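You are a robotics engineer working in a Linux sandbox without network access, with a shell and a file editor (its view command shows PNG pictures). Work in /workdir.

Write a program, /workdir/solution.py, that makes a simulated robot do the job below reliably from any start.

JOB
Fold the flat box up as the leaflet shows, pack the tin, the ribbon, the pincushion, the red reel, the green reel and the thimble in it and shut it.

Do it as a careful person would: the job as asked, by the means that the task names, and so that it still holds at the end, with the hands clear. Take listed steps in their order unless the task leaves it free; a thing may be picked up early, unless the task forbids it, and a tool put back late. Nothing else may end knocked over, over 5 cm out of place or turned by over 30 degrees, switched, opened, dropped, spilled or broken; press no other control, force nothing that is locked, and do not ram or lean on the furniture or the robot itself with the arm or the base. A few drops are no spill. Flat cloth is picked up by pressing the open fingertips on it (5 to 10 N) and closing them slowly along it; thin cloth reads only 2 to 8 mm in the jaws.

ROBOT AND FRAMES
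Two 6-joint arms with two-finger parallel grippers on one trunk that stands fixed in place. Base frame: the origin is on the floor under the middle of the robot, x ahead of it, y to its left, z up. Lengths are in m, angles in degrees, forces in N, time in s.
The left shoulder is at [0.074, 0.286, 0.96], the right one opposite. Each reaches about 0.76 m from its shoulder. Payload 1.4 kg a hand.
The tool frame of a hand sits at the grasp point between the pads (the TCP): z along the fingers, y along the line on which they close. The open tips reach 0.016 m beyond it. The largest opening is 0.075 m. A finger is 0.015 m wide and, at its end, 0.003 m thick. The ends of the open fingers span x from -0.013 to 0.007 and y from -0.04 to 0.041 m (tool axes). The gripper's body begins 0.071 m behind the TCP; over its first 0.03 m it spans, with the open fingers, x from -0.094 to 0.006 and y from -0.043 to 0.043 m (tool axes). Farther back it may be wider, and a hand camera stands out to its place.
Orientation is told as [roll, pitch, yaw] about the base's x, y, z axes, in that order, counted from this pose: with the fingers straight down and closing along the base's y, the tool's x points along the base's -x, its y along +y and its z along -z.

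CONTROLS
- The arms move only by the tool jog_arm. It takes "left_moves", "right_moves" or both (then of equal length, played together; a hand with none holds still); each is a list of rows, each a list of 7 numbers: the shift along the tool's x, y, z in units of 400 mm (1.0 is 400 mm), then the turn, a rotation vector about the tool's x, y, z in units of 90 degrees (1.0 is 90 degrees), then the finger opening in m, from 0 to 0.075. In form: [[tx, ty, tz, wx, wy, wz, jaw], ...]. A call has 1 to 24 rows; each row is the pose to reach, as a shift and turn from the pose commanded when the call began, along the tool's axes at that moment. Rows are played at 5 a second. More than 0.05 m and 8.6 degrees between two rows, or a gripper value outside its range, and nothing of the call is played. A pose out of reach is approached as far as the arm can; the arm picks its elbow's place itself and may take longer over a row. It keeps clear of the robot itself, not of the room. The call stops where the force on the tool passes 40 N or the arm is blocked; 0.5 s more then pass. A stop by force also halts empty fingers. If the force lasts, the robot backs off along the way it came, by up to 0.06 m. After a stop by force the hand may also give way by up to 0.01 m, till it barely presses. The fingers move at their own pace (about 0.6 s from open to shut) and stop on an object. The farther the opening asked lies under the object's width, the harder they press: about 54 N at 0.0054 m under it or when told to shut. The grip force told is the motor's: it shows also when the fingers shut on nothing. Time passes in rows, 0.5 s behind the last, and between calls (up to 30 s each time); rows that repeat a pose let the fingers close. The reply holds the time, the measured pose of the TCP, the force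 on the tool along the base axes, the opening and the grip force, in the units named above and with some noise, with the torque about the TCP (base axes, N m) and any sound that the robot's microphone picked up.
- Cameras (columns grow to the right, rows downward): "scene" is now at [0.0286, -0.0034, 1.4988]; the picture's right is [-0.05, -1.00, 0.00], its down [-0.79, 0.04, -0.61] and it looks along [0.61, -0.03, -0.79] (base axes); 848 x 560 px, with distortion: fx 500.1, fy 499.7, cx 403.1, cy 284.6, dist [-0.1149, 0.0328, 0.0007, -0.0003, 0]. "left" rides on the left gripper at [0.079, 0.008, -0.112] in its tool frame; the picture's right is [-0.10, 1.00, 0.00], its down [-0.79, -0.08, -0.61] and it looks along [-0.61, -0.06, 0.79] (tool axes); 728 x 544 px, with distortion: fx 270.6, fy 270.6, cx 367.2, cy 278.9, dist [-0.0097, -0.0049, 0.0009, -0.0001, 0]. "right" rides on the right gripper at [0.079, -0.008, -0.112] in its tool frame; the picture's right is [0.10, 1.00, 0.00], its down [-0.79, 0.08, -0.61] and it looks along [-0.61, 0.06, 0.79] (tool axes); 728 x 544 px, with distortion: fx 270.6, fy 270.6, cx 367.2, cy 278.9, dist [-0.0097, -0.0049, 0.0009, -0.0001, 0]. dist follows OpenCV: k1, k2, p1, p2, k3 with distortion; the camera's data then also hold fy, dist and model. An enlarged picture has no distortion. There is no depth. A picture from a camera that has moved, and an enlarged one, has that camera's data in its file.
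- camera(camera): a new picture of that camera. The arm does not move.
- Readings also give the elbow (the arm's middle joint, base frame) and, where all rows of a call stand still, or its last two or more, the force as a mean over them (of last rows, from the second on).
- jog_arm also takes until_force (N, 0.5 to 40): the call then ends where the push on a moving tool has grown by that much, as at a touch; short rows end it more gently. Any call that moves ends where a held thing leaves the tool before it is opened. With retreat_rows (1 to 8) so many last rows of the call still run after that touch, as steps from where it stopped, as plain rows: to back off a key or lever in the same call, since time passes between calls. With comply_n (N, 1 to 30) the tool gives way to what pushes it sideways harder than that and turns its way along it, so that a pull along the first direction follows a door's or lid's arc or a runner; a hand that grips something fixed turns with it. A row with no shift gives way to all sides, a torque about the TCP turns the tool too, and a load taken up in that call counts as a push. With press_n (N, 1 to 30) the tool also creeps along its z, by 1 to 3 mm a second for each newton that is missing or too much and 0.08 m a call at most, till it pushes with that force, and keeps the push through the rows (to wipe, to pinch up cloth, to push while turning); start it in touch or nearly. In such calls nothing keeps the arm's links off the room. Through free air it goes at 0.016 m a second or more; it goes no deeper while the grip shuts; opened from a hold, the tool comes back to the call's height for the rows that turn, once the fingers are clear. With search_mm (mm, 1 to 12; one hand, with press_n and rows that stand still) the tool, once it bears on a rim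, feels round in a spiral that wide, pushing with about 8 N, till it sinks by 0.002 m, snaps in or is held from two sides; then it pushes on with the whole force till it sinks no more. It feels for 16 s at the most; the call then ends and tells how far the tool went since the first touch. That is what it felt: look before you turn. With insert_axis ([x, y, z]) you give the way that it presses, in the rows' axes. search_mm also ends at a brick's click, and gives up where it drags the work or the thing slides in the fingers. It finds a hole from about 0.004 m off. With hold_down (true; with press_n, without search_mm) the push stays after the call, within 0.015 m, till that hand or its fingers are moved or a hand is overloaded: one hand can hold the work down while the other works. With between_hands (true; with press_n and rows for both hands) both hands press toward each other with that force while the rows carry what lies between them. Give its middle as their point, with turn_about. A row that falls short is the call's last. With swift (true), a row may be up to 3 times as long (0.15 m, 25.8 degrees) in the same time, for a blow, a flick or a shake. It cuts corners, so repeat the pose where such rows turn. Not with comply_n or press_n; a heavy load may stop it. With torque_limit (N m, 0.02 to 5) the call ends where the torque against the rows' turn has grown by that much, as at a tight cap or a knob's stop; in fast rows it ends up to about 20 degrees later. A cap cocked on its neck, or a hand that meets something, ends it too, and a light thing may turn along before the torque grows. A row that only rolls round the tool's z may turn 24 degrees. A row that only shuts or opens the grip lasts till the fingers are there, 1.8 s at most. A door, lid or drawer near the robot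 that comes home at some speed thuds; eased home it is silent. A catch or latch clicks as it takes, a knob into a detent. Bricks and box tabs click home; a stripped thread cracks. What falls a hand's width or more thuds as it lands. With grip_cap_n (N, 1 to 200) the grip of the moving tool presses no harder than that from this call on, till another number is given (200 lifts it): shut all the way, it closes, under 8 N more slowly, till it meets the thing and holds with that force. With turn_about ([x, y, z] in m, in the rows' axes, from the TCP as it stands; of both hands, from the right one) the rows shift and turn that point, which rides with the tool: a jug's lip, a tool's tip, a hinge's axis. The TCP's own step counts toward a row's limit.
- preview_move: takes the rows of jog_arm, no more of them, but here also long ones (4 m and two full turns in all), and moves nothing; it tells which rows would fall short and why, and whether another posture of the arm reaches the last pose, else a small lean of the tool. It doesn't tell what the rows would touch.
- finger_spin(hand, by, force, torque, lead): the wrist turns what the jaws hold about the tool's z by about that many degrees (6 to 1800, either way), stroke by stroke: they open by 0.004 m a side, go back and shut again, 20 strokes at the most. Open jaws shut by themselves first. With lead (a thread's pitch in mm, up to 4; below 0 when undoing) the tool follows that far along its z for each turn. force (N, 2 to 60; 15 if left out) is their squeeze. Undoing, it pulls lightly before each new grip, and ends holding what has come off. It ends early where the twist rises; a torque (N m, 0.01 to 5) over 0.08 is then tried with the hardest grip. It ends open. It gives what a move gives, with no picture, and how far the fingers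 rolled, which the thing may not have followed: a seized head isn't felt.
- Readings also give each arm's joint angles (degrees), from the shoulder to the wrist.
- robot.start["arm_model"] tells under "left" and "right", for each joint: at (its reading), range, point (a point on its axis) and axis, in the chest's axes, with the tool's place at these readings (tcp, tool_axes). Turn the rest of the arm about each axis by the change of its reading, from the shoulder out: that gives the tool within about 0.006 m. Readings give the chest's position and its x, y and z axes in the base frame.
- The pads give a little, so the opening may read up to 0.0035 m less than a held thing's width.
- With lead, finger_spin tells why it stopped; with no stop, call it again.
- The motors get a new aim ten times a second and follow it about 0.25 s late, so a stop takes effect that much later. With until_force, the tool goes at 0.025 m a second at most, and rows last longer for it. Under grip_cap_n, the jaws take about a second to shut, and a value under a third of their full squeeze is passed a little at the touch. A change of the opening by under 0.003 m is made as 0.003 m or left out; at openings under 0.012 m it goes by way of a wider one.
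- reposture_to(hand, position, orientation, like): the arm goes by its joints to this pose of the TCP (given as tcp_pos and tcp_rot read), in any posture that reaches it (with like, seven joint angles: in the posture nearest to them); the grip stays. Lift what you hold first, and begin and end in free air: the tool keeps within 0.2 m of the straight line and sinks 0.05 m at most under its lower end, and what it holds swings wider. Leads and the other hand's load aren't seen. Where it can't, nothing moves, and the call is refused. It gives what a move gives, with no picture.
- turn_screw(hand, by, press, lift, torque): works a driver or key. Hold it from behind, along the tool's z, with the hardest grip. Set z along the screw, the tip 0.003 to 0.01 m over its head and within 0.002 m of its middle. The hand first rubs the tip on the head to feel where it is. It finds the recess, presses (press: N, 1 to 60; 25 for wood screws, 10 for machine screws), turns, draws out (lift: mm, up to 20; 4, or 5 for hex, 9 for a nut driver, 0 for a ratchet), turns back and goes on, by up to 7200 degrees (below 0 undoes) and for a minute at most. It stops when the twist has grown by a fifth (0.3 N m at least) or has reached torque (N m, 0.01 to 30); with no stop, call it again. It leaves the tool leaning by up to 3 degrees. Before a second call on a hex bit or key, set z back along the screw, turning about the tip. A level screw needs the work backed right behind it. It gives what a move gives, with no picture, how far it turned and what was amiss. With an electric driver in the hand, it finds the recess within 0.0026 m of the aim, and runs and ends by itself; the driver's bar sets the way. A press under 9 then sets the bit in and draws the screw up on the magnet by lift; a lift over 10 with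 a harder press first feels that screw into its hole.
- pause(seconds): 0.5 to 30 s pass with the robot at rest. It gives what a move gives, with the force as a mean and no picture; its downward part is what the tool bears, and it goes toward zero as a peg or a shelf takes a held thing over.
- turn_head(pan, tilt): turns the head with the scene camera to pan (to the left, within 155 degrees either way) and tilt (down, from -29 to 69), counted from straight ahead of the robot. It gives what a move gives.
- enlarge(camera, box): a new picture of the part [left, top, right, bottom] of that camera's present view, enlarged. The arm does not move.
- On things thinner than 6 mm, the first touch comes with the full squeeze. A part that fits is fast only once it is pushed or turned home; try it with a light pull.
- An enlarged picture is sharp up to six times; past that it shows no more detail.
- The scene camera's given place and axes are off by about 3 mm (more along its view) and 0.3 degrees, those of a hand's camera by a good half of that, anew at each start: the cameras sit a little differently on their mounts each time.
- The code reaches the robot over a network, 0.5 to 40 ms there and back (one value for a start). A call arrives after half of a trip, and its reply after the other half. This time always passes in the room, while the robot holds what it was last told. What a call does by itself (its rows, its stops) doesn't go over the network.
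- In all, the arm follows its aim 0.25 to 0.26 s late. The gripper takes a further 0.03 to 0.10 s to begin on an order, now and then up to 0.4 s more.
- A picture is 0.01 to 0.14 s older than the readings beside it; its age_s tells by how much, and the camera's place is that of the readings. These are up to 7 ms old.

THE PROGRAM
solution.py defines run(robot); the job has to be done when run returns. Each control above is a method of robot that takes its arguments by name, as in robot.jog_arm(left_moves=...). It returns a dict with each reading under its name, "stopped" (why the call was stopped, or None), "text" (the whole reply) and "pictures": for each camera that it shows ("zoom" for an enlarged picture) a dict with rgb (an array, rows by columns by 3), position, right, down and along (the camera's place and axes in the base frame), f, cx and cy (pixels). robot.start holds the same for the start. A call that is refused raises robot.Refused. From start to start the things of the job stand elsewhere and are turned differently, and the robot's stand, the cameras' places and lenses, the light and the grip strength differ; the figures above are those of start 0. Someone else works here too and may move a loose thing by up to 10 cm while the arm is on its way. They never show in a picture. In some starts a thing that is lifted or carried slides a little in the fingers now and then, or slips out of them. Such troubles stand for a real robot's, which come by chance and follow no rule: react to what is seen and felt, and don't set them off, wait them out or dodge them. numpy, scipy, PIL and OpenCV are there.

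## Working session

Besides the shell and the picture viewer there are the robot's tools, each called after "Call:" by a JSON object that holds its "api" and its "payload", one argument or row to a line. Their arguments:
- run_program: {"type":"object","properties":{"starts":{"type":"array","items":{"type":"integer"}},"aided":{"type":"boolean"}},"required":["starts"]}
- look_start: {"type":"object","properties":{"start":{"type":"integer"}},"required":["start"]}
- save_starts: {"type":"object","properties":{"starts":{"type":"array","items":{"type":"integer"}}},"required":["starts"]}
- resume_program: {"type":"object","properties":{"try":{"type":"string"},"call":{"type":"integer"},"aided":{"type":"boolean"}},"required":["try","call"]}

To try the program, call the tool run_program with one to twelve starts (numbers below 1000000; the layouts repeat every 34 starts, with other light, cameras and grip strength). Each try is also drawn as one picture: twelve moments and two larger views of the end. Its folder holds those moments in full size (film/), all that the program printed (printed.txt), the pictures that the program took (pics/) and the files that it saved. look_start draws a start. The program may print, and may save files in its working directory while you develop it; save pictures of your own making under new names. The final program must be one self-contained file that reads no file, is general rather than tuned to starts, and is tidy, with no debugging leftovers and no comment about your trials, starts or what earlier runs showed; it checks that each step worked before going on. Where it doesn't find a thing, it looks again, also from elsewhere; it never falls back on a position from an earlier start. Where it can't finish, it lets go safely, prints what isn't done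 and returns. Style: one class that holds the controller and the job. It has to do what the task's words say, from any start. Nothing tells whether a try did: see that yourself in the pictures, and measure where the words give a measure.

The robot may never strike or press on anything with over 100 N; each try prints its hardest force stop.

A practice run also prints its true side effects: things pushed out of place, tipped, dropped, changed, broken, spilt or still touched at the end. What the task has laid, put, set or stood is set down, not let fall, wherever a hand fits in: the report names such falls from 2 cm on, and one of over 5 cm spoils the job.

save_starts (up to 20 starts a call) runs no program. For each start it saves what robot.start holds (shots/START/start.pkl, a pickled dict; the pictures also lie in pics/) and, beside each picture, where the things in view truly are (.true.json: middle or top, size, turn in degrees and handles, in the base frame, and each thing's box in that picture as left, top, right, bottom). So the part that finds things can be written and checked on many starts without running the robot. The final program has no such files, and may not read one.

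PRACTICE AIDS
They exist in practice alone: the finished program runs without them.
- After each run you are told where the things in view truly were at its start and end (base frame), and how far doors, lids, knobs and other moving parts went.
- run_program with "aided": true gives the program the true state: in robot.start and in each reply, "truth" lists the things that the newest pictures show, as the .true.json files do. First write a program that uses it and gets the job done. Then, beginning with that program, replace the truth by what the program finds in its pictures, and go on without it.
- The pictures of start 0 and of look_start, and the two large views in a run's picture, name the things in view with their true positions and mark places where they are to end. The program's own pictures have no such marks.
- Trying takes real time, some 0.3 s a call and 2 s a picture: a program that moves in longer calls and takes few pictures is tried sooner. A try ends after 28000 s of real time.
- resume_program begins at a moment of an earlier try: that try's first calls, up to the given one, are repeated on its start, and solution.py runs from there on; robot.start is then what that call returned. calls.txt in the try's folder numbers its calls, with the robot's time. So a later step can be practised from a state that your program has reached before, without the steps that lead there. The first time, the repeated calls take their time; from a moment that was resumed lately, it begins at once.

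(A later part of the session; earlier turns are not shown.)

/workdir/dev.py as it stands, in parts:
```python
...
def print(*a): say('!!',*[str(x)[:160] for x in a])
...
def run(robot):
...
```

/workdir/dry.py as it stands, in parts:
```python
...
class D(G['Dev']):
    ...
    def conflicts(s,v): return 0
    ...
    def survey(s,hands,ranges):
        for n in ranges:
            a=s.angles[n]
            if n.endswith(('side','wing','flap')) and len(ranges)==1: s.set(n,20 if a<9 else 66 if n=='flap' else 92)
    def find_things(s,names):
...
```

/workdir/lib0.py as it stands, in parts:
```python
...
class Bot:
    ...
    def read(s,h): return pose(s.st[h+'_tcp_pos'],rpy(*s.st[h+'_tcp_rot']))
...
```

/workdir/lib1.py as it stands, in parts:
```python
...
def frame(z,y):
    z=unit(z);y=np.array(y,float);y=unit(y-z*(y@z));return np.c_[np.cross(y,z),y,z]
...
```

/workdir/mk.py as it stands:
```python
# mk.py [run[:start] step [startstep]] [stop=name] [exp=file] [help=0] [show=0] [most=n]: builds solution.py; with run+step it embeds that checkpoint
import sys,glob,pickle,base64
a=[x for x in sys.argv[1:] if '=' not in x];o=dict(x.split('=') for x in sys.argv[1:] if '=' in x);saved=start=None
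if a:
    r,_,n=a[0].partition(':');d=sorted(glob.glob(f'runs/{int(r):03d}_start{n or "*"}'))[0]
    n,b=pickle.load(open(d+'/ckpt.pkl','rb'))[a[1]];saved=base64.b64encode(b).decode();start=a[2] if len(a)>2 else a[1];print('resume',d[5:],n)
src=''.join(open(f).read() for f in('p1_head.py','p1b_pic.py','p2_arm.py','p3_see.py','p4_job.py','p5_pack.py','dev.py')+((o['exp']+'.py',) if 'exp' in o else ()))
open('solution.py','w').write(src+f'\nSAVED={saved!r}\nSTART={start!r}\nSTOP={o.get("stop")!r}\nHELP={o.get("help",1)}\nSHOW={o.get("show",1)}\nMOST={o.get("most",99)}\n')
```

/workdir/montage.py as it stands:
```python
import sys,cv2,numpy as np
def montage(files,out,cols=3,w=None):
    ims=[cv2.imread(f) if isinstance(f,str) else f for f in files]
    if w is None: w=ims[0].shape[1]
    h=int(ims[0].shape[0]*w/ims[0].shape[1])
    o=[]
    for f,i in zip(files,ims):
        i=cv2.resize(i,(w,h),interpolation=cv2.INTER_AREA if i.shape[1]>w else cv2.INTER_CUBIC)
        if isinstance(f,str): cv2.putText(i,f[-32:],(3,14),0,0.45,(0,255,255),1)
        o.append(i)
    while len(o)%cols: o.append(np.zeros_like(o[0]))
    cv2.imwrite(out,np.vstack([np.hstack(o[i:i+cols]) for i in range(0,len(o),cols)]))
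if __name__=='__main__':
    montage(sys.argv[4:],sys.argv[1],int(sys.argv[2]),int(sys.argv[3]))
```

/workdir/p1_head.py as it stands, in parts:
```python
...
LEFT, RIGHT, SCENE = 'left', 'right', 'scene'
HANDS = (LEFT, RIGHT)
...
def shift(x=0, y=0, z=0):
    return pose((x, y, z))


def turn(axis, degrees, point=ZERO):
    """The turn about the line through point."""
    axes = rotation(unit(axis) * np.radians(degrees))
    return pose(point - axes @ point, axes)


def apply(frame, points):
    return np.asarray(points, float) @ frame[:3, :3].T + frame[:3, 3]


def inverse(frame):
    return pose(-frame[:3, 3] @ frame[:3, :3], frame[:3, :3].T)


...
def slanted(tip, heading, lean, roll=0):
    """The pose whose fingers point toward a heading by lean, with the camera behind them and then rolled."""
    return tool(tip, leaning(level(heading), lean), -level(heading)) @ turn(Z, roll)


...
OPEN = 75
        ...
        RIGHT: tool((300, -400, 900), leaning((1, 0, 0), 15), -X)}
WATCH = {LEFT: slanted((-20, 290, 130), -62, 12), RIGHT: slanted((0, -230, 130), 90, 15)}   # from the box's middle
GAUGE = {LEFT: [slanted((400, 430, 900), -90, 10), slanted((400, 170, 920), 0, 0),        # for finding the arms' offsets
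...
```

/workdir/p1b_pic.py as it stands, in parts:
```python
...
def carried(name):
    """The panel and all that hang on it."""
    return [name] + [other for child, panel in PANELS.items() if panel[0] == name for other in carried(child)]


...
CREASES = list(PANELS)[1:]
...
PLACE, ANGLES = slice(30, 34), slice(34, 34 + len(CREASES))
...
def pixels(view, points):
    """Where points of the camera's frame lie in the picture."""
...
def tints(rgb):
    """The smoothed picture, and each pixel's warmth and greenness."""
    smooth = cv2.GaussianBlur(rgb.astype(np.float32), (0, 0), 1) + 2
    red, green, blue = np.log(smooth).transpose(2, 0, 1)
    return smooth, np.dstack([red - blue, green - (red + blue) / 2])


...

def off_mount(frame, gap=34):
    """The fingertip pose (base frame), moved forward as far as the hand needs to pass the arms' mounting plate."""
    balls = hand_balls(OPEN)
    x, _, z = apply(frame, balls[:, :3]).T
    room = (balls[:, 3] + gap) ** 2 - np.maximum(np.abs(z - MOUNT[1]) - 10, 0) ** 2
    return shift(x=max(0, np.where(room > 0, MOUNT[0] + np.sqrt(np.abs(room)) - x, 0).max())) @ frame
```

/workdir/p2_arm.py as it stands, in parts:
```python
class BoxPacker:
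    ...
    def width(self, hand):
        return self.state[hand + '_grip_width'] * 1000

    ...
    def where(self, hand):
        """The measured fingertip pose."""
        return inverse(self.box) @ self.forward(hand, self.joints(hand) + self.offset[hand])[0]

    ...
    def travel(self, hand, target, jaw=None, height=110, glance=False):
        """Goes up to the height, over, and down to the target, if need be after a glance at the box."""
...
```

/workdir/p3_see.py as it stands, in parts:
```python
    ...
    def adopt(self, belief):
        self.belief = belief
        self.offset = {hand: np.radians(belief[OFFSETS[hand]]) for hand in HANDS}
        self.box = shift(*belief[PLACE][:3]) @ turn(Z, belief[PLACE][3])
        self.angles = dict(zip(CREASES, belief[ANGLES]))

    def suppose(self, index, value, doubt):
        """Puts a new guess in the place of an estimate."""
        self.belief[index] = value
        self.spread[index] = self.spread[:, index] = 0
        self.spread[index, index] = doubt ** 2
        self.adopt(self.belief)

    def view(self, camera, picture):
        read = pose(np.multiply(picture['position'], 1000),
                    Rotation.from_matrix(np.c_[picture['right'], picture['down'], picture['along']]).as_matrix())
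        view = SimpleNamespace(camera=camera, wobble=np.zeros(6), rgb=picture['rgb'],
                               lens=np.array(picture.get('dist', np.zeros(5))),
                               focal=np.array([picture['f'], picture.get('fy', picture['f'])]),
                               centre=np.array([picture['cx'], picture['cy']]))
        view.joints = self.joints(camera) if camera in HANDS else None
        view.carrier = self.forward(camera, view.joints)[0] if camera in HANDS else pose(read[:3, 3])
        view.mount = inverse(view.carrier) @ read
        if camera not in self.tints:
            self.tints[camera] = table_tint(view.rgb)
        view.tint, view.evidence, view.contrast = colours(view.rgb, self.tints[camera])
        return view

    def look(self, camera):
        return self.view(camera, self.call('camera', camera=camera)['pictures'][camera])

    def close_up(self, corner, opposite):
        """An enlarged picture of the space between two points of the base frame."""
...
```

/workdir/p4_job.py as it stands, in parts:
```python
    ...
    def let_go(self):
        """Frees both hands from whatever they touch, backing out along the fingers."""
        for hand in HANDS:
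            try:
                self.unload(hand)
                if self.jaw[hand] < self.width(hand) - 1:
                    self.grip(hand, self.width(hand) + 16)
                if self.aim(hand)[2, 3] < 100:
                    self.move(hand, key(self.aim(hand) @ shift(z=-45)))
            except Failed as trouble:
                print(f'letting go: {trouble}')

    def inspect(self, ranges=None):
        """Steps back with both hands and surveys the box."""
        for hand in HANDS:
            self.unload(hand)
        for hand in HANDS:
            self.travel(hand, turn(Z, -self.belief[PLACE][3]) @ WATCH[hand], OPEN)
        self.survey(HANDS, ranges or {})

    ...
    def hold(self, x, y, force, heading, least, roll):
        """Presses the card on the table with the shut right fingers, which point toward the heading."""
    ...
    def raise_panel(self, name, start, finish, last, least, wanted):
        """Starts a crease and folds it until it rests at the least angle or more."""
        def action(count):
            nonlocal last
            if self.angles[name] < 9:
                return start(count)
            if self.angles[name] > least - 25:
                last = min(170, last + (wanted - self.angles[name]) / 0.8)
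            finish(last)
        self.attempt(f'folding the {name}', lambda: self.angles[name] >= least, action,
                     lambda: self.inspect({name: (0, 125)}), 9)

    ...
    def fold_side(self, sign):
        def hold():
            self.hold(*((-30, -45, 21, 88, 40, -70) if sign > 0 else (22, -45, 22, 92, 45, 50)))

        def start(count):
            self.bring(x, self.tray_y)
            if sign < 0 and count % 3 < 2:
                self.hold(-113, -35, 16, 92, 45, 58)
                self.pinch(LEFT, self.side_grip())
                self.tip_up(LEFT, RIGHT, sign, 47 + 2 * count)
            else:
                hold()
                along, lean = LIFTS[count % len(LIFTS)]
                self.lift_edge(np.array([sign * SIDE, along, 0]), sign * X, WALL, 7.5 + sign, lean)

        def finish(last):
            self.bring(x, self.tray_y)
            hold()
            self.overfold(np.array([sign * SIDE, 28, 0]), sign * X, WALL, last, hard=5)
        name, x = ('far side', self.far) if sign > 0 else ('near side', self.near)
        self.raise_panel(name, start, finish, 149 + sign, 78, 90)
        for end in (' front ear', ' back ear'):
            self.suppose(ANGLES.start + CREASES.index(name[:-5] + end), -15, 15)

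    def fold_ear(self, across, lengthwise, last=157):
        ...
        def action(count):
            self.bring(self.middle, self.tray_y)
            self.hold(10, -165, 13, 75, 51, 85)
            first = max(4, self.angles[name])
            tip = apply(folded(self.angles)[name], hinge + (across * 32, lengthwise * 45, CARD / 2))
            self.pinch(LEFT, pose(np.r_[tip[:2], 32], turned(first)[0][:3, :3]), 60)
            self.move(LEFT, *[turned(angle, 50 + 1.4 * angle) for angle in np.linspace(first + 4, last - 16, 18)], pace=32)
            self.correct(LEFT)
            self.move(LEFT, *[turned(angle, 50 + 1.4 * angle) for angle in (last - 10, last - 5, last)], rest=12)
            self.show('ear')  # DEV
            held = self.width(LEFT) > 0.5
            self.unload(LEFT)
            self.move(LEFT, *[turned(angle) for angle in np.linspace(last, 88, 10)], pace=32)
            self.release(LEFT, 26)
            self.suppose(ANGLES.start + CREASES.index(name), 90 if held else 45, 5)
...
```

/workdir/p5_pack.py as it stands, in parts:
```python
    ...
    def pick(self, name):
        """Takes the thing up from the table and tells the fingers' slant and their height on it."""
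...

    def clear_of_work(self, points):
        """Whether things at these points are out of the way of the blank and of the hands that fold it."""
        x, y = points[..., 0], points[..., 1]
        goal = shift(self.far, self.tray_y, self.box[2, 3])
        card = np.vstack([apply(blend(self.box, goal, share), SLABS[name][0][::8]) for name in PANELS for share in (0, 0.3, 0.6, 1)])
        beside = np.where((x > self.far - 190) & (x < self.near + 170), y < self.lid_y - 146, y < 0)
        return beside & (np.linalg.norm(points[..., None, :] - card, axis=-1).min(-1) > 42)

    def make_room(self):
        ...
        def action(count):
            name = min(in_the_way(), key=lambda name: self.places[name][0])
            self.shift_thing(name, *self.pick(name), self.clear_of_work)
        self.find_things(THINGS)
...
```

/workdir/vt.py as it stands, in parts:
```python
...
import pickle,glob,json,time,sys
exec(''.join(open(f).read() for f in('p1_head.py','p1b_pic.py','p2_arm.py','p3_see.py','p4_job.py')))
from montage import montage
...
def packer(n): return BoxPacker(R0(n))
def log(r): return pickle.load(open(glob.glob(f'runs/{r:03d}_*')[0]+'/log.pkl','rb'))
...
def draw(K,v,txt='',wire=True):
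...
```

Call:
{"api": "run_program", "payload": {
  "starts": [12,1],
  "aided": true
}}

```text
start 12: the program ran to its end; ended at 826 s after 889 calls; force stops 0; side effects: none; picture: runs/059_start12/film.png
truly, at the start (base frame, m): flat box middle [0.418, 0.2, 0.741], turned 18.0 degrees; tin middle [0.547, -0.009, 0.75], turned 39.0 degrees; flat box inside top [0.417, 0.202, 0.743], turned 18.0 degrees; ribbon middle [0.373, -0.129, 0.75], turned 44.0 degrees; pincushion middle [0.4, -0.041, 0.754], turned 79.0 degrees; red reel middle [0.666, -0.07, 0.755], turned 89.0 degrees; green reel middle [0.491, -0.17, 0.755], turned -48.0 degrees; thimble middle [0.268, -0.048, 0.751], turned -135.0 degrees; flat box left side middle [0.31, 0.165, 0.741], turned to -0.0 degrees (shut 90.0, open 0.0); flat box left front ear middle [0.339, 0.077, 0.741], turned to -0.0 degrees (shut 90.0, open 0.0); flat box front wall middle [0.447, 0.112, 0.741], turned to -0.0 degrees (shut 90.0, open 0.0); flat box left back ear middle [0.281, 0.253, 0.741], turned to 0.0 degrees (shut 90.0, open 0.0); flat box wall top middle [0.456, 0.083, 0.741], turned to -0.0 degrees (shut 90.0, open 0.0); flat box back wall middle [0.389, 0.289, 0.741], turned to -0.0 degrees (shut 90.0, open 0.0); flat box inner wall middle [0.465, 0.055, 0.741], turned to -0.0 degrees (shut 90.0, open 0.0); flat box right side middle [0.525, 0.236, 0.741], turned to -0.0 degrees (shut 90.0, open 0.0)
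truly, at the end (base frame, m): flat box middle [0.404, 0.233, 0.742], turned -1.0 degrees; tin middle [0.561, -0.031, 0.75], turned 37.0 degrees; flat box inside top [0.404, 0.235, 0.743], turned -1.0 degrees; ribbon middle [0.373, -0.129, 0.75], turned 44.0 degrees; pincushion middle [0.429, -0.052, 0.754], turned 75.0 degrees; red reel middle [0.666, -0.07, 0.755], turned 89.0 degrees; green reel middle [0.491, -0.17, 0.755], turned -48.0 degrees; thimble middle [0.268, -0.048, 0.751], turned -135.0 degrees; flat box lid flap middle [0.409, 0.498, 0.742], turned to 0.0 degrees (shut 90.0, open 0.0); flat box inner wall middle [0.402, 0.08, 0.741], turned to 0.1 degrees (shut 90.0, open 0.0); flat box lid middle [0.407, 0.414, 0.742], turned to 0.1 degrees (shut 90.0, open 0.0); flat box wall top middle [0.402, 0.11, 0.742], turned to -0.1 degrees (shut 90.0, open 0.0); flat box left lid wing middle [0.306, 0.419, 0.742], turned to 1.4 degrees (shut 90.0, open 0.0); flat box front wall middle [0.403, 0.14, 0.742], turned to -0.0 degrees (shut 90.0, open 0.0); flat box right lid wing middle [0.509, 0.416, 0.742], turned to 0.0 degrees (shut 90.0, open 0.0); flat box left front ear middle [0.345, 0.169, 0.769], turned to 87.3 degrees (shut 90.0, open 0.0)
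truly, parts that move: flat box left side turns from 90 (shut) to 0 (open) degrees: -0 at the start, -0 to 147.2 on the way, 87.3 at the end; flat box left front ear turns from 90 (shut) to 0 (open) degrees: -0 at the start, -29.1 to 156.1 on the way, 87.3 at the end; flat box front wall turns from 90 (shut) to 0 (open) degrees: -0 at the start, -3.8 to 0.6 on the way, -0 at the end; flat box left back ear turns from 90 (shut) to 0 (open) degrees: 0 at the start, -29 to 156.8 on the way, 88.3 at the end; flat box wall top turns from 90 (shut) to 0 (open) degrees: -0 at the start, -0.1 to 1.9 on the way, -0.1 at the end; flat box back wall turns from 90 (shut) to 0 (open) degrees: -0 at the start, -0.9 to 14.2 on the way, -0.4 at the end; flat box inner wall turns from 90 (shut) to 0 (open) degrees: -0 at the start, -0 to 2.2 on the way, 0.1 at the end; flat box right side turns from 90 (shut) to 0 (open) degrees: -0 at the start, -0 to 144.9 on the way, 85.6 at the end
front done mr1 mr2 mr3 mr4 mr5 mr6 mr7 ?nfe | 0 troubles, 889 calls 797 s

start 1: the program ran to its end; ended at 542 s after 542 calls; force stops 0; side effects: none; picture: runs/059_start1/film.png
truly, at the start (base frame, m): flat box middle [0.425, 0.167, 0.741], turned -37.0 degrees; tin middle [0.568, -0.176, 0.75], turned 92.0 degrees; flat box inside top [0.426, 0.169, 0.743], turned -37.0 degrees; ribbon middle [0.633, -0.098, 0.75], turned 79.0 degrees; pincushion middle [0.293, -0.07, 0.754], turned 151.0 degrees; red reel middle [0.405, -0.065, 0.755], turned -73.0 degrees; green reel middle [0.385, -0.132, 0.755], turned 95.0 degrees; thimble middle [0.526, -0.234, 0.751], turned -91.0 degrees; flat box left front ear middle [0.279, 0.161, 0.741], turned to -0.0 degrees (shut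 90.0, open 0.0); flat box front wall middle [0.369, 0.093, 0.741], turned to -0.0 degrees (shut 90.0, open 0.0); flat box wall top middle [0.351, 0.069, 0.741], turned to -0.0 degrees (shut 90.0, open 0.0); flat box inner wall middle [0.333, 0.045, 0.741], turned to -0.0 degrees (shut 90.0, open 0.0); flat box left side middle [0.334, 0.235, 0.741], turned to -0.0 degrees (shut 90.0, open 0.0); flat box right front ear middle [0.46, 0.025, 0.741], turned to -0.0 degrees (shut 90.0, open 0.0); flat box left back ear middle [0.39, 0.309, 0.741], turned to 0.0 degrees (shut 90.0, open 0.0); flat box back wall middle [0.48, 0.242, 0.741], turned to -0.0 degrees (shut 90.0, open 0.0)
truly, at the end (base frame, m): flat box middle [0.412, 0.23, 0.742], turned -4.0 degrees; tin middle [0.568, -0.176, 0.75], turned 92.0 degrees; flat box inside top [0.412, 0.232, 0.743], turned -4.0 degrees; ribbon middle [0.633, -0.098, 0.75], turned 79.0 degrees; pincushion middle [0.293, -0.07, 0.754], turned 151.0 degrees; red reel middle [0.405, -0.065, 0.755], turned -73.0 degrees; green reel middle [0.385, -0.132, 0.755], turned 95.0 degrees; thimble middle [0.526, -0.234, 0.751], turned -91.0 degrees; flat box lid flap middle [0.43, 0.494, 0.742], turned to 0.1 degrees (shut 90.0, open 0.0); flat box inner wall middle [0.402, 0.078, 0.741], turned to 0.3 degrees (shut 90.0, open 0.0); flat box left lid wing middle [0.323, 0.421, 0.742], turned to 1.4 degrees (shut 90.0, open 0.0); flat box wall top middle [0.404, 0.107, 0.742], turned to -0.1 degrees (shut 90.0, open 0.0); flat box lid middle [0.424, 0.411, 0.742], turned to 0.1 degrees (shut 90.0, open 0.0); flat box front wall middle [0.406, 0.137, 0.742], turned to -0.3 degrees (shut 90.0, open 0.0); flat box right front ear middle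 [0.467, 0.16, 0.77], turned to 84.4 degrees (shut 90.0, open 0.0); flat box left front ear middle [0.351, 0.17, 0.767], turned to 87.4 degrees (shut 90.0, open 0.0)
truly, parts that move: flat box left front ear turns from 90 (shut) to 0 (open) degrees: -0 at the start, -62.6 to 155.7 on the way, 87.4 at the end; flat box front wall turns from 90 (shut) to 0 (open) degrees: -0 at the start, -4.5 to 1.9 on the way, -0.3 at the end; flat box wall top turns from 90 (shut) to 0 (open) degrees: -0 at the start, -0.1 to 1.3 on the way, -0.1 at the end; flat box inner wall turns from 90 (shut) to 0 (open) degrees: -0 at the start, -0 to 2.2 on the way, 0.3 at the end; flat box left side turns from 90 (shut) to 0 (open) degrees: -0 at the start, -0 to 156 on the way, 91.4 at the end; flat box right front ear turns from 90 (shut) to 0 (open) degrees: -0 at the start, -22.6 to 149.1 on the way, 84.4 at the end; flat box left back ear turns from 90 (shut) to 0 (open) degrees: 0 at the start, -62.5 to 156.7 on the way, 88.4 at the end; flat box back wall turns from 90 (shut) to 0 (open) degrees: -0 at the start, -1 to 12.5 on the way, -0.1 at the end
front done ?nfe | 0 troubles, 542 calls 550 s
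```

```bash
cd /workdir && cut -c1-190 runs/059_start1/dev.txt; grep -E 'things|picked|set|>' runs/059_start12/dev.txt | head -16 | cut -c1-170
```

```text
# bear 0 t0
   restate r(-167,-635,234.3) e(0,0,0) w75.1 f(0,0,-0)
  9 S (428,170,-36.7) off(-1,-4,2 y-0.3) c [0]
  edge 238 leaflet 680 far 390 near 390 [-0.6 -0.2  0.3  0.8 -1.2  3.  -0.8  0.3  0.8  2.2  0.5 -1.3] [2.3 7.  1.6 0.3 0. ]
# room 44 t61
  47 things tin[-6 -3] rib[-6 -2] pin[-8  0] red[-5 -1] gre[-5 -2] thi[-8 -3]
# place 47 t62
 > placing the box 0 47
   69 dragged l(-218,185,10.4) e(5,5,4) w0.0 f(6,-1,8) r(65,-34,9.2) e(-1,3,3) w0.0 f(-7,-8,10) 
  80 S (400,242,-2.8) off(6,3,2 y-0.2) c [0, 2, 0]
# far 80 t97
 > folding the far side 0 80
  85 g r [ 0.7 -1.4 -1. ] off(6,2,3 y0.0)
  98 g l [-1.7 -0.5  0.1] off(4,2,2 y-0.2)
   113 lift l(91,-9,49.2) e(6,-1,11) w50.3 f(10,-1,2) fs=54 box(4,3,2 y1 t0)
  126 S (401,242,-2.5) off(4,4,3 y0.5) fs=23/nan c [0, 3, 0]
 > folding the far side 1 126
  131 g r [ 1.2 -2.1 -0.4] off(5,2,3 y0.5)
  142 g l [-0.   0.8  0.1] off(6,5,2 y0.2)
   164 over l(39,29,26.5) e(1,1,1) w30.3 f(6,-1,8) fs=144 ffe=-23 fbe=-23 box(5,5,2 y0 t0)
  177 S (401,244,-2.1) off(6,4,3 y0.1) fs=86/nan ffe=-0/-9 c [0, 2, 0]
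# near 177 t191
 > folding the near side 0 177
 > placing the box 0 177
  182 g l [-0.7  0.7 -0.1] off(5,5,3 y-0.0)
  205 S (391,234,0.6) off(7,3,3 y0.4) c [0, 0, 0]
  210 g r [-0.3 -3.5 -0.6] off(6,1,3 y0.9)
  225 g l [-0.9  1.  -0.1] off(6,3,3 y0.6)
   236 tipped l(14,21,149.6) e(3,1,1) w2.2 f(6,-3,-2) ns=41 bac=12 fro=-4 fs=91 box(-21,4,69 y1 t46)
  257 S (392,236,1.2) off(7,4,3 y-0.2) ns=21/nan c [0, 1, 0]
 > folding the near side 1 257
  262 g r [-0.2 -2.9 -0. ] off(7,1,3 y0.1)
  273 g l [-0.2  3.2 -0.2] off(7,4,2 y0.0)
   297 over l(-27,28,29.6) e(12,0,3) w30.7 f(-5,-0,6) nbe=-62 ns=156 nfe=-62 box(8,4,2 y0 t0)
  310 S (392,236,1.1) off(8,5,3 y-0.1) ns=93/nan nfe=1/-34?? c [0, 2, 3]
# ears 310 t309
 > folding the near back ear 0 310
  315 g r [ 0.2 -0.4  0.5] off(6,5,3 y0.6)
  328 g l [3.1 0.9 0.1] off(7,5,3 y0.1)
   343 ear l(-66,21,33.7) e(3,-0,2) w1.9 f(4,-2,-2) nbe=157 nfe=-34 box(9,6,4 y-1 t0)
  362 S (393,237,0.1) off(8,5,3 y-0.1) nbe=90/nan c [0, 2, 0]
 > folding the far back ear 0 362
  367 g r [-0.3  0.3  0.3] off(7,6,4 y0.6)
  382 g l [ 1.9 -2.6  0. ] off(7,4,4 y-0.1)
   391 ear l(51,29,34.1) e(-18,8,2) w2.6 f(-5,5,3) fbe=145 box(-5,1,6 y5 t2)
  410 S (381,235,4.5) off(8,4,4 y0.5) fbe=83/nan c [0, 12, 0]
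 > folding the near front ear 0 410
  415 g r [0.3 0.3 0.2] off(7,4,4 y1.1)
  430 g l [-0.4  1.9 -0. ] off(8,5,4 y0.7)
   443 ear l(-72,-17,32.8) e(-3,5,1) w1.9 f(2,-0,-2) nfe=156 box(-0,6,6 y2 t1)
  464 S (373,235,5.8) off(9,4,4 y0.2) nfe=90/87 c [0, 16, 0]
 > folding the far front ear 0 464
 > placing the box 0 464
  469 g l [-0.8  1.2 -0.1] off(8,5,4 y0.3)
  494 S (392,224,0.0) off(8,6,4 y-0.0) c [0, 0, 0]
  499 g r [ 1.  -0.6  0.1] off(7,5,4 y0.6)
  512 g l [-1.5 -0.7 -0.1] off(6,5,4 y0.2)
   521 ear l(72,-26,31.3) e(3,-4,-1) w2.2 f(-3,-0,-0) fs=91 ffe=149 box(18,5,6 y-4 t0)
  542 S (404,225,-4.1) off(8,5,4 y0.1) ffe=86/84 c [0, 2, 0]
# front 542 t542
  47 things tin[1 1] rib[1 1] pin[-1  1] red[1 2] gre[1 2] thi[1 1]
 > making room 0 47
   69 picked r(-96,-222,7.6) e(-1,-0,-1) w44.0 f(-1,-1,4) box(-1,-1,0 y-0 t0)
   86 set r(-71,-242,8.7) e(-3,-0,1) w43.9 f(1,1,2) box(-1,-1,0 y-0 t0)
  95 things tin[1 1] rib[1 1] pin[-1  2] red[1 2] gre[1 1] thi[1 1]
 > making room 1 95
   115 picked r(56,-239,7.1) e(-0,-1,-2) w46.2 f(-1,-0,4) box(-1,-1,0 y-0 t0)
   130 set r(63,-247,6.8) e(-4,-2,-0) w46.2 f(-1,0,6) box(-1,-1,0 y-0 t0)
  139 things tin[1 2] rib[1 1] pin[-1  2] red[1 2] gre[1 1] thi[1 1]
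 > making room 2 139
   159 picked r(63,-250,6.7) e(-1,-2,-2) w46.4 f(-5,-3,2) box(-1,-1,0 y-0 t0)
   176 set r(63,-249,6.6) e(-3,1,-0) w46.4 f(-2,0,6) box(-1,-1,0 y-0 t0)
  185 things tin[1 2] rib[1 1] pin[-1  2] red[1 2] gre[1 1] thi[1 1]
 > making room 3 185
   205 picked r(67,-250,9.8) e(2,0,1) w46.2 f(-1,-0,2) box(-1,-1,0 y-0 t0)
   222 set r(64,-250,9.5) e(-2,-0,-0) w46.2 f(-3,-2,4) box(-1,-1,0 y-0 t0)
```

```bash
cd /workdir && python3 - <<'E'
s=open('vt.py').read()
s=s.replace("'p4_job.py')","'p4_job.py','p5_pack.py')")
s+='''
def rd(r):
    r,_,n=str(r).partition(':');return sorted(glob.glob(f'runs/{int(r):03d}_start{n or "*"}'))[0]
class Log:
    """Log('59:1'); view(count) gives the view with the belief just before it; after(count) adopts the belief of the next picture"""
    def __init__(s,r):
        s.d=rd(r);s.L={l['count']:l for l in pickle.load(open(s.d+'/log.pkl','rb'))}
        import zlib;ck=pickle.load(open(s.d+'/ckpt.pkl','rb'));s.K=packer(19);s.K.__dict__.update(pickle.loads(zlib.decompress(list(ck.values())[-1][1])))
    def view(s,c):
        l=s.L[c];f=[f for f in glob.glob(f'{s.d}/pics/*.png') if int(f.split('/')[-1].split('_')[0])==c][0];s.K.state.update(l['state']);s.K.tints=dict(l['tints'])
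        return s.K.view(l['cam'],dict(l['pic'],rgb=cv2.imread(f)[...,::-1].copy()))
    def before(s,c): l=s.L[c];s.K.spread=l['spread'].copy();s.K.adopt(l['belief'].copy())
    def after(s,c): s.before(min([k for k in s.L if k>c] or [c]))
'''
open('vt.py','w').write(s)
open('w.py','w').write('''# w.py run[:start] cols width count... [-n no overlay] [-b belief before]: pictures of a try with the model drawn in
exec(open('vt.py').read())
G=Log(sys.argv[1]);O=[]
for a in sys.argv[4:]:
    if a[0]=='-': continue
    c=int(a.split('@')[0]);c=min(k for k in G.L if k>=c);v=G.view(c);last=min([k for k in G.L if k>=c and('survey' in G.L[k] or 'glance' in G.L[k])] or [c])
    G.before(c) if '-b' in sys.argv or last>c+2 else G.after(last)
    im=draw(G.K,v,f'{c} {v.camera}','-n' not in sys.argv)
    if '@' in a: x,y,r=map(int,a.split('@')[1].split(','));im=im[max(0,y-r*3//4):y+r*3//4,max(0,x-r):x+r]
    h,w=im.shape[:2];k=min(728/w,544/h);im=cv2.resize(im,None,fx=k,fy=k,interpolation=cv2.INTER_AREA if k<1 else cv2.INTER_CUBIC);T=np.zeros((544,728,3),np.uint8);T[:im.shape[0],:im.shape[1]]=im[:544,:728];O.append(T)
montage(O,'tmp/m1.png',int(sys.argv[2]),int(sys.argv[3]))
''')
E
python3 w.py 59:1 3 520 462 463 464 308 309 310
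```

```text
Traceback (most recent call last):
  File "/workdir/w.py", line 6, in <module>
    c=int(a.split('@')[0]);c=min(k for k in G.L if k>=c);v=G.view(c);last=min([k for k in G.L if k>=c and('survey' in G.L[k] or 'glance' in G.L[k])] or [c])
                                                           ~~~~~~^^^
  File "<string>", line 38, in view
IndexError: list index out of range
```

View /workdir/tmp/m1.png

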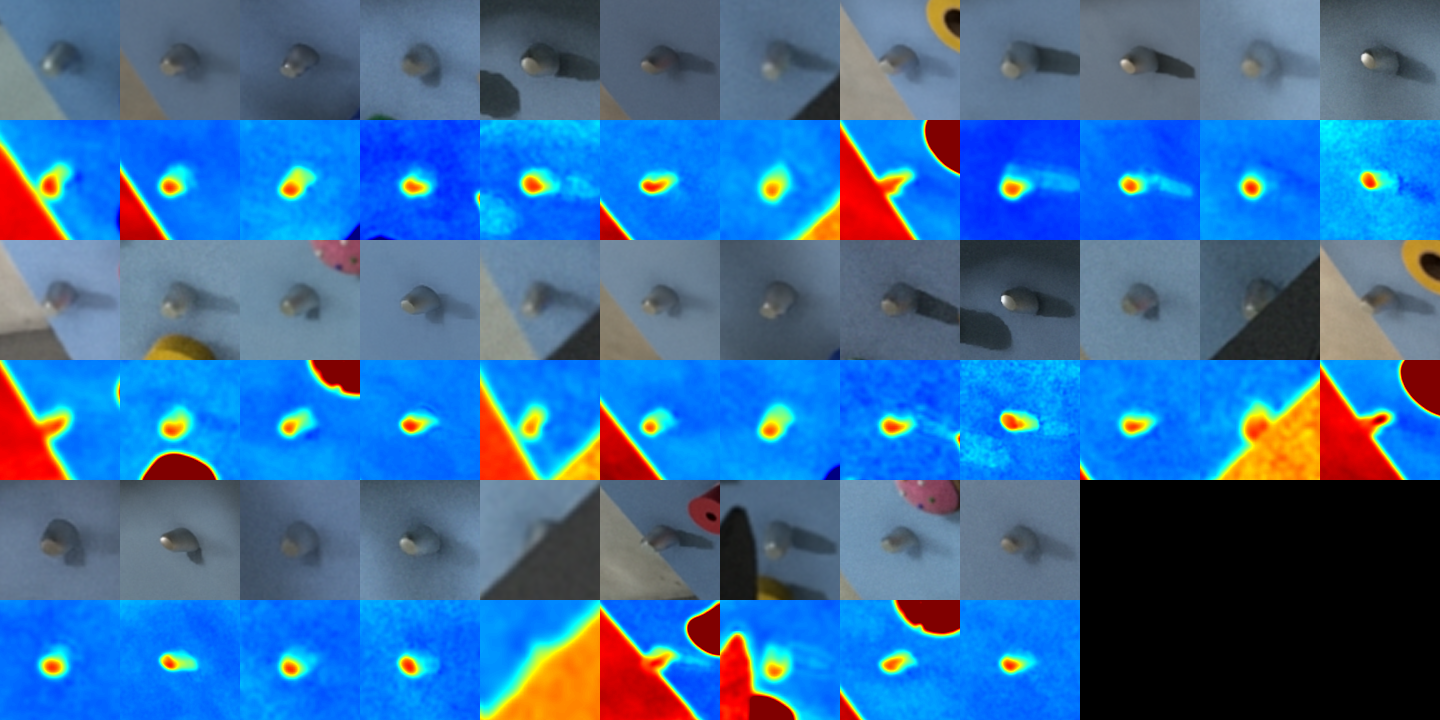

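```bash
cd /workdir && ls runs/059_start1/pics/*.png | wc -l; ls runs/059_start1/pics/*.png | sed 's/.*\///' | tr '\n' ' ' | cut -c1-900; python3 -c "
import pickle;L=pickle.load(open('runs/059_start1/log.pkl','rb'));print(len(L),[l['count'] for l in L][:30])"
```

```text
74
000_left.png 000_right.png 000_scene.png 009_scene.png 010_zoom.png 014_left.png 020_left.png 024_left.png 030_left.png 036_right.png 040_right.png 043_right.png 047_right.png 053_scene.png 056_zoom.png 092_zoom.png 093_left.png 094_right.png 100_right.png 114_left.png 131_left.png 144_zoom.png 145_left.png 146_right.png 151_right.png 163_left.png 188_left.png 200_zoom.png 201_left.png 202_right.png 207_left.png 229_zoom.png 230_left.png 231_right.png 237_right.png 253_left.png 265_left.png 285_zoom.png 286_left.png 287_right.png 293_right.png 304_left.png 330_left.png 341_zoom.png 342_left.png 343_right.png 349_right.png 362_left.png 378_left.png 396_zoom.png 397_left.png 398_right.png 404_right.png 419_left.png 429_left.png 447_zoom.png 448_left.png 449_right.png 454_right.png 469_left.png 483_left.png 503_zoom.png 504_left.png 505_right.png 510_left.png 534_zoom.png 535_left.png 536_r
71 [8, 9, 12, 17, 20, 25, 30, 33, 36, 39, 44, 47, 78, 79, 80, 85, 98, 113, 124, 125, 126, 131, 142, 164, 175, 176, 177, 182, 203, 204]
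```

```bash
cd /workdir && python3 - <<'E'
s=open('vt.py').read()
s=s.replace("f=[f for f in glob.glob(f'{s.d}/pics/*.png') if int(f.split('/')[-1].split('_')[0])==c][0]","f=sorted(glob.glob(f'{s.d}/pics/*.png'),key=lambda f:int(f.split('/')[-1].split('_')[0]))[list(s.L).index(c)-len(s.L)]")
open('vt.py','w').write(s)
E
python3 w.py 59:1 3 520 462 463 464 308 309 310; sed -n '1,14p' runs/059_start1/calls.txt | cut -c1-100; wc -l runs/059_start1/calls.txt
```

```text
1 0.8 s reposture_to
2 1.5 s reposture_to
3 2.6 s turn_head
4 2.7 s preview_move
5 6.4 s jog_arm
6 6.5 s preview_move
7 8.8 s jog_arm
8 8.9 s camera
9 9.2 s enlarge
10 9.4 s preview_move
11 14.4 s jog_arm
12 14.4 s camera
13 14.5 s preview_move
14 19.8 s jog_arm
542 runs/059_start1/calls.txt
```

View /workdir/tmp/m1.png

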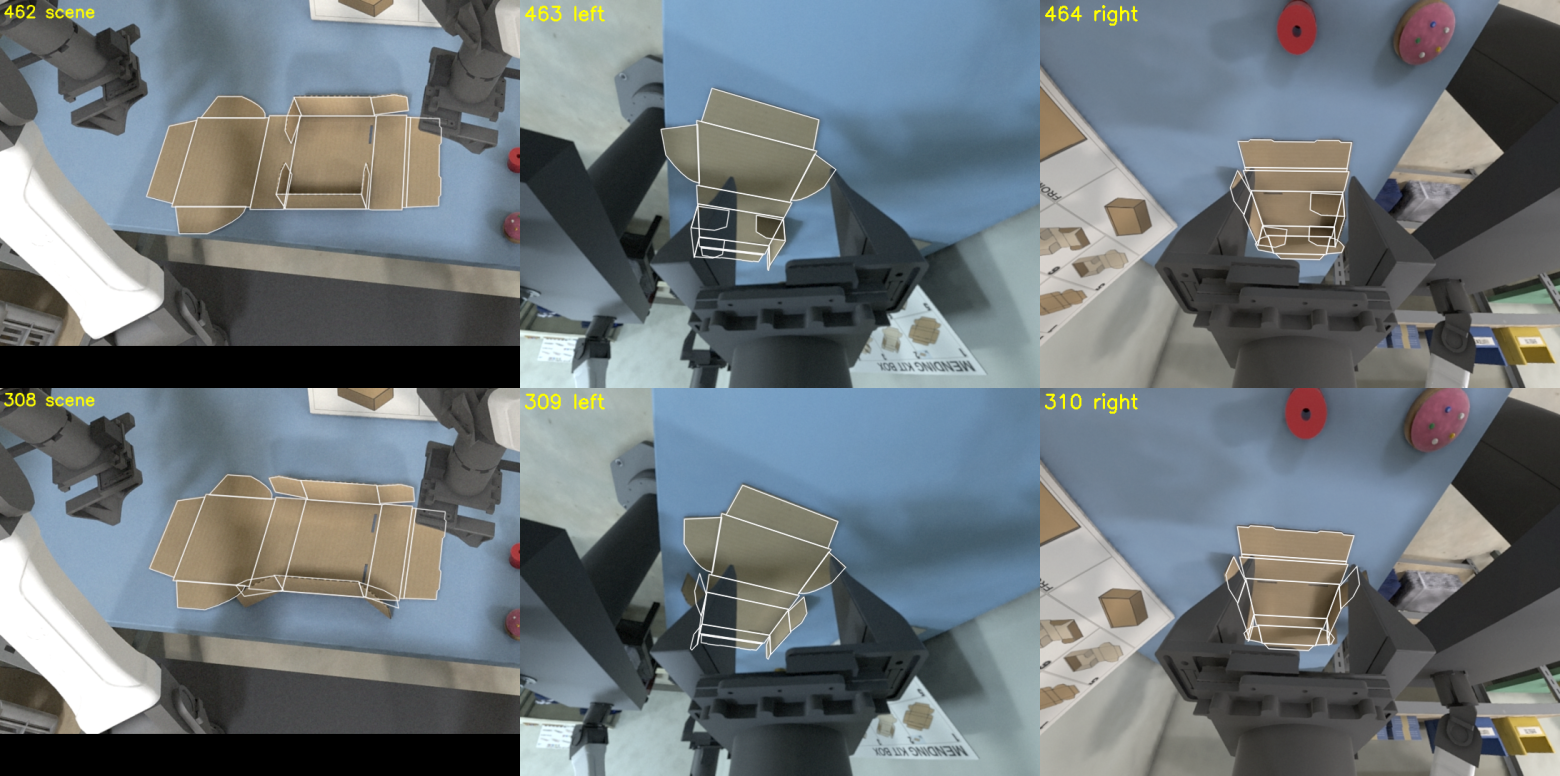

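```bash
cd /workdir && python3 - <<'E'
s=open('p1b_pic.py').read()
s=s.replace('''def off_mount(''','''def hand_hulls(jaw):
    """The corners of each finger and of the gripper's body, in the fingertips' frame."""
    finger = [(x, y, 4) for x in (-9, 9) for y in (-1, 4)] + [(x, y, -74) for x in (-86, 11) for y in (-1, 28)]
    body = [(x, y, z) for x in (-94, 11) for y in (-50, 50) for z in (-74, -110)]
    return [(finger + jaw / 2 * Y) * (1, side, 1) for side in (1, -1)] + [np.array(body)]


def off_mount(''')
open('p1b_pic.py','w').write(s)
s=open('p3_see.py').read()
s=s.replace('''self.tints[camera])
        return view
''','''self.tints[camera])
        if camera in HANDS:
            for corners in hand_hulls(self.width(camera)):
                outline = cv2.convexHull(pixels(view, apply(inverse(view.mount), corners)).astype(np.int32))
                cv2.fillConvexPoly(view.evidence, outline, 0)
        return view
''')
open('p3_see.py','w').write(s)
s=open('p1_head.py').read()
s=s.replace("WATCH = {LEFT: slanted((-20, 290, 130), -62, 12), RIGHT: slanted((0, -230, 130), 90, 15)}","WATCH = {LEFT: slanted((-35, 255, 190), -75, 27), RIGHT: slanted((0, -200, 170), 90, 27)}")
open('p1_head.py','w').write(s)
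s=open('p4_job.py').read()
s=s.replace('''        for hand in HANDS:
            self.travel(hand, turn(Z, -self.belief[PLACE][3]) @ WATCH[hand], OPEN)
''','''        middle = shift(*np.clip(self.box[:3, 3], (350, 60, 0), (460, 240, 999)))
        for hand in HANDS:
            self.travel(hand, inverse(self.box) @ middle @ WATCH[hand], OPEN)
''')
s=s.replace("lambda: self.inspect({name: (0, 125)}), 9)","lambda: self.inspect({name: (0, 125), **{ear: (-54, 10) for ear in carried(name)[1:]}}), 9)")
s=s.replace('''        for end in (' front ear', ' back ear'):
            self.suppose(ANGLES.start + CREASES.index(name[:-5] + end), -15, 15)
''','')
s=s.replace("self.hold(10, -165, 13, 75, 51, 85)","self.hold(10, -165, 17, 75, 51, 85)")
open('p4_job.py','w').write(s)
s=open('p5_pack.py').read()
s=s.replace('''    def clear_of_work(self, points):
        """Whether things at these points are out of the way of the blank and of the hands that fold it."""
''','''    def clear_of_work(self, points, margin=0):
        """Whether things at these points are out of the way of the blank and of the hands that fold it."""
''').replace("np.where((x > self.far - 190) & (x < self.near + 170), y < self.lid_y - 146, y < 0)","y + margin < np.where((x > self.far - 190 - margin) & (x < self.near + 170 + margin), self.lid_y - 146, 0)").replace(".min(-1) > 42)",".min(-1) > 42 + margin)")
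s=s.replace("*self.pick(name), self.clear_of_work)","*self.pick(name), lambda points: self.clear_of_work(points, 18))")
open('p5_pack.py','w').write(s)
E
cat > tmp/t12.py <<'E'
exec(open('vt.py').read())
G=Log('59:1');O=[]
for c in(463,85,98,328):
    v=G.view(c);G.after(c+(c==463));im=draw(G.K,v,str(G.K.conflicts(v)),False);im[v.evidence<-.5]//=np.uint8([1,2,2]);im[v.evidence>.5]//=np.uint8([3,1,3]);O.append(im)
montage(O,'tmp/m1.png',4,390)
E
python3 tmp/t12.py; python3 mk.py most=4; python3 dry.py 1 -q | cut -c1-200
```

```text
far FAILED folding the far side fs2 | 0 troubles, 117 calls 2 s
```

View /workdir/tmp/m1.png

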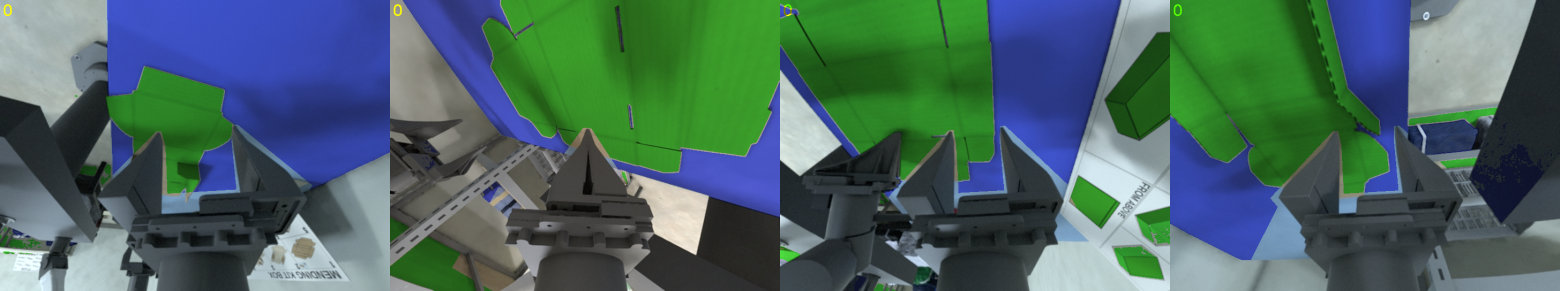

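```bash
cd /workdir && sed -i "s/ and len(ranges)==1: s.set/ and 'lid' not in ranges: s.set/" dry.py && python3 dry.py 1 -q | cut -c1-200
```

```text
  near   !! cplate 26@149r28[185  57 839]:tip_up<start
  fw     !! cplate 29@454r28[195  41 844]:rise<release
  shut   !! card -33@867l:together<both
end done | 0 troubles, 884 calls 35 s
```

Call:
{"api": "run_program", "payload": {
  "starts": [3,19],
  "aided": true
}}

```text
start 3: the program ran to its end; ended at 335 s after 343 calls; force stops 0; side effects: none; picture: runs/060_start3/film.png
truly, at the start (base frame, m): flat box middle [0.461, 0.24, 0.741], turned 45.0 degrees; tin middle [0.564, -0.054, 0.75], turned -175.0 degrees; flat box inside top [0.46, 0.241, 0.743], turned 45.0 degrees; ribbon middle [0.683, -0.071, 0.75], turned -20.0 degrees; pincushion middle [0.395, -0.073, 0.754], turned -77.0 degrees; red reel middle [0.31, -0.071, 0.755], turned -98.0 degrees; green reel middle [0.322, 0.054, 0.755], turned 121.0 degrees; thimble middle [0.486, -0.078, 0.751], turned -69.0 degrees; flat box left back ear middle [0.316, 0.226, 0.741], turned to 0.0 degrees (shut 90.0, open 0.0); flat box back wall middle [0.396, 0.306, 0.741], turned to -0.0 degrees (shut 90.0, open 0.0); flat box left side middle [0.381, 0.16, 0.741], turned to -0.0 degrees (shut 90.0, open 0.0); flat box left lid wing middle [0.259, 0.299, 0.741], turned to 0.0 degrees (shut 90.0, open 0.0); flat box lid middle [0.334, 0.369, 0.741], turned to -0.0 degrees (shut 90.0, open 0.0); flat box left front ear middle [0.446, 0.095, 0.741], turned to -0.0 degrees (shut 90.0, open 0.0); flat box right back ear middle [0.476, 0.385, 0.741], turned to 0.0 degrees (shut 90.0, open 0.0); flat box front wall middle [0.527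, 0.174, 0.741], turned to -0.0 degrees (shut 90.0, open 0.0)
truly, at the end (base frame, m): flat box middle [0.453, 0.228, 0.742], turned 41.0 degrees; tin middle [0.564, -0.054, 0.75], turned -175.0 degrees; flat box inside top [0.452, 0.229, 0.743], turned 41.0 degrees; ribbon middle [0.683, -0.071, 0.75], turned -20.0 degrees; pincushion middle [0.395, -0.073, 0.754], turned -77.0 degrees; red reel middle [0.31, -0.071, 0.755], turned -98.0 degrees; green reel middle [0.341, -0.15, 0.755], turned 116.0 degrees; thimble middle [0.486, -0.078, 0.751], turned -69.0 degrees; flat box left front ear middle [0.428, 0.084, 0.742], turned to -0.0 degrees (shut 90.0, open 0.0); flat box right lid wing middle [0.409, 0.434, 0.742], turned to 0.1 degrees (shut 90.0, open 0.0); flat box inner wall middle [0.553, 0.113, 0.742], turned to -0.0 degrees (shut 90.0, open 0.0); flat box wall top middle [0.534, 0.135, 0.742], turned to 0.2 degrees (shut 90.0, open 0.0); flat box front wall middle [0.514, 0.158, 0.742], turned to -0.0 degrees (shut 90.0, open 0.0); flat box left side middle [0.368, 0.154, 0.742], turned to 0.0 degrees (shut 90.0, open 0.0); flat box right back ear middle [0.478, 0.372, 0.742], turned to 0.0 degrees (shut 90.0, open 0.0); flat box lid flap middle [0.28, 0.428, 0.742], turned to 0.0 degrees (shut 90.0, open 0.0)
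truly, parts that move: flat box left back ear turns from 90 (shut) to 0 (open) degrees: 0 at the start, 0 to 0 on the way, 0 at the end; flat box back wall turns from 90 (shut) to 0 (open) degrees: -0 at the start, -0 to -0 on the way, 0 at the end; flat box left side turns from 90 (shut) to 0 (open) degrees: -0 at the start, -0 to -0 on the way, 0 at the end; flat box left lid wing turns from 90 (shut) to 0 (open) degrees: 0 at the start, 0 to 0.1 on the way, 0.1 at the end; flat box lid turns from 90 (shut) to 0 (open) degrees: -0 at the start, -0 to -0 on the way, -0 at the end; flat box left front ear turns from 90 (shut) to 0 (open) degrees: -0 at the start, -0 to -0 on the way, -0 at the end; flat box right back ear turns from 90 (shut) to 0 (open) degrees: 0 at the start, 0 to 0 on the way, 0 at the end; flat box front wall turns from 90 (shut) to 0 (open) degrees: -0 at the start, -0 to -0 on the way, -0 at the end
place FAILED placing the box box2 box3 box4 box5 box6 box7 box8 | 8 troubles, 343 calls 267 s

start 19: the program ran to its end; ended at 860 s after 890 calls; force stops 0; side effects: none; picture: runs/060_start19/film.png
truly, at the start (base frame, m): flat box middle [0.356, 0.097, 0.741], turned -3.0 degrees; tin middle [0.455, -0.147, 0.75], turned -59.0 degrees; flat box inside top [0.356, 0.099, 0.743], turned -3.0 degrees; ribbon middle [0.536, -0.123, 0.75], turned -149.0 degrees; pincushion middle [0.611, -0.041, 0.754], turned -13.0 degrees; red reel middle [0.578, -0.215, 0.755], turned -128.0 degrees; green reel middle [0.695, -0.074, 0.755], turned -25.0 degrees; thimble middle [0.322, -0.168, 0.751], turned -140.0 degrees; flat box left side middle [0.243, 0.103, 0.741], turned to -0.0 degrees (shut 90.0, open 0.0); flat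 box back wall middle [0.361, 0.19, 0.741], turned to -0.0 degrees (shut 90.0, open 0.0); flat box left back ear middle [0.249, 0.196, 0.741], turned to 0.0 degrees (shut 90.0, open 0.0); flat box front wall middle [0.351, 0.004, 0.741], turned to -0.0 degrees (shut 90.0, open 0.0); flat box left front ear middle [0.238, 0.011, 0.741], turned to -0.0 degrees (shut 90.0, open 0.0); flat box wall top middle [0.349, -0.026, 0.741], turned to -0.0 degrees (shut 90.0, open 0.0); flat box right side middle [0.469, 0.091, 0.741], turned to -0.0 degrees (shut 90.0, open 0.0); flat box inner wall middle [0.347, -0.055, 0.741], turned to -0.0 degrees (shut 90.0, open 0.0)
truly, at the end (base frame, m): flat box middle [0.396, 0.108, 0.742], turned 2.0 degrees; tin middle [0.455, -0.147, 0.75], turned -59.0 degrees; flat box inside top [0.396, 0.11, 0.743], turned 2.0 degrees; ribbon middle [0.536, -0.123, 0.75], turned -149.0 degrees; pincushion middle [0.611, -0.041, 0.754], turned -13.0 degrees; red reel middle [0.578, -0.215, 0.755], turned -128.0 degrees; green reel middle [0.695, -0.074, 0.755], turned -25.0 degrees; thimble middle [0.322, -0.168, 0.751], turned -140.0 degrees; flat box wall top middle [0.398, 0.045, 0.795], turned to 79.7 degrees (shut 90.0, open 0.0); flat box lid flap middle [0.386, 0.373, 0.742], turned to 0.5 degrees (shut 90.0, open 0.0); flat box front wall middle [0.398, 0.042, 0.768], turned to 89.6 degrees (shut 90.0, open 0.0); flat box inner wall middle [0.398, 0.049, 0.77], turned to 99.4 degrees (shut 90.0, open 0.0); flat box left front ear middle [0.341, 0.043, 0.769], turned to 89.6 degrees (shut 90.0, open 0.0); flat box lid middle [0.389, 0.289, 0.741], turned to 0.0 degrees (shut 90.0, open 0.0); flat box right front ear middle [0.456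, 0.047, 0.769], turned to 89.6 degrees (shut 90.0, open 0.0); flat box left lid wing middle [0.287, 0.289, 0.742], turned to 1.3 degrees (shut 90.0, open 0.0)
truly, parts that move: flat box left side turns from 90 (shut) to 0 (open) degrees: -0 at the start, -0 to 146.9 on the way, 88.8 at the end; flat box back wall turns from 90 (shut) to 0 (open) degrees: -0 at the start, -0.7 to 13.5 on the way, -0 at the end; flat box left back ear turns from 90 (shut) to 0 (open) degrees: 0 at the start, -27.9 to 157.8 on the way, 90.2 at the end; flat box front wall turns from 90 (shut) to 0 (open) degrees: -0 at the start, -4.1 to 90.7 on the way, 89.6 at the end; flat box left front ear turns from 90 (shut) to 0 (open) degrees: -0 at the start, -21.8 to 155.8 on the way, 89.6 at the end; flat box wall top turns from 90 (shut) to 0 (open) degrees: -0 at the start, -0.1 to 98.5 on the way, 79.7 at the end; flat box right side turns from 90 (shut) to 0 (open) degrees: -0 at the start, -0 to 143.6 on the way, 88.8 at the end; flat box inner wall turns from 90 (shut) to 0 (open) degrees: -0 at the start, -0 to 109.1 on the way, 99.4 at the end
nw FAILED folding the near wing ?nfe box2 box3 box4 nw2 nw3 nw4 | 8 troubles, 890 calls 840 s
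```

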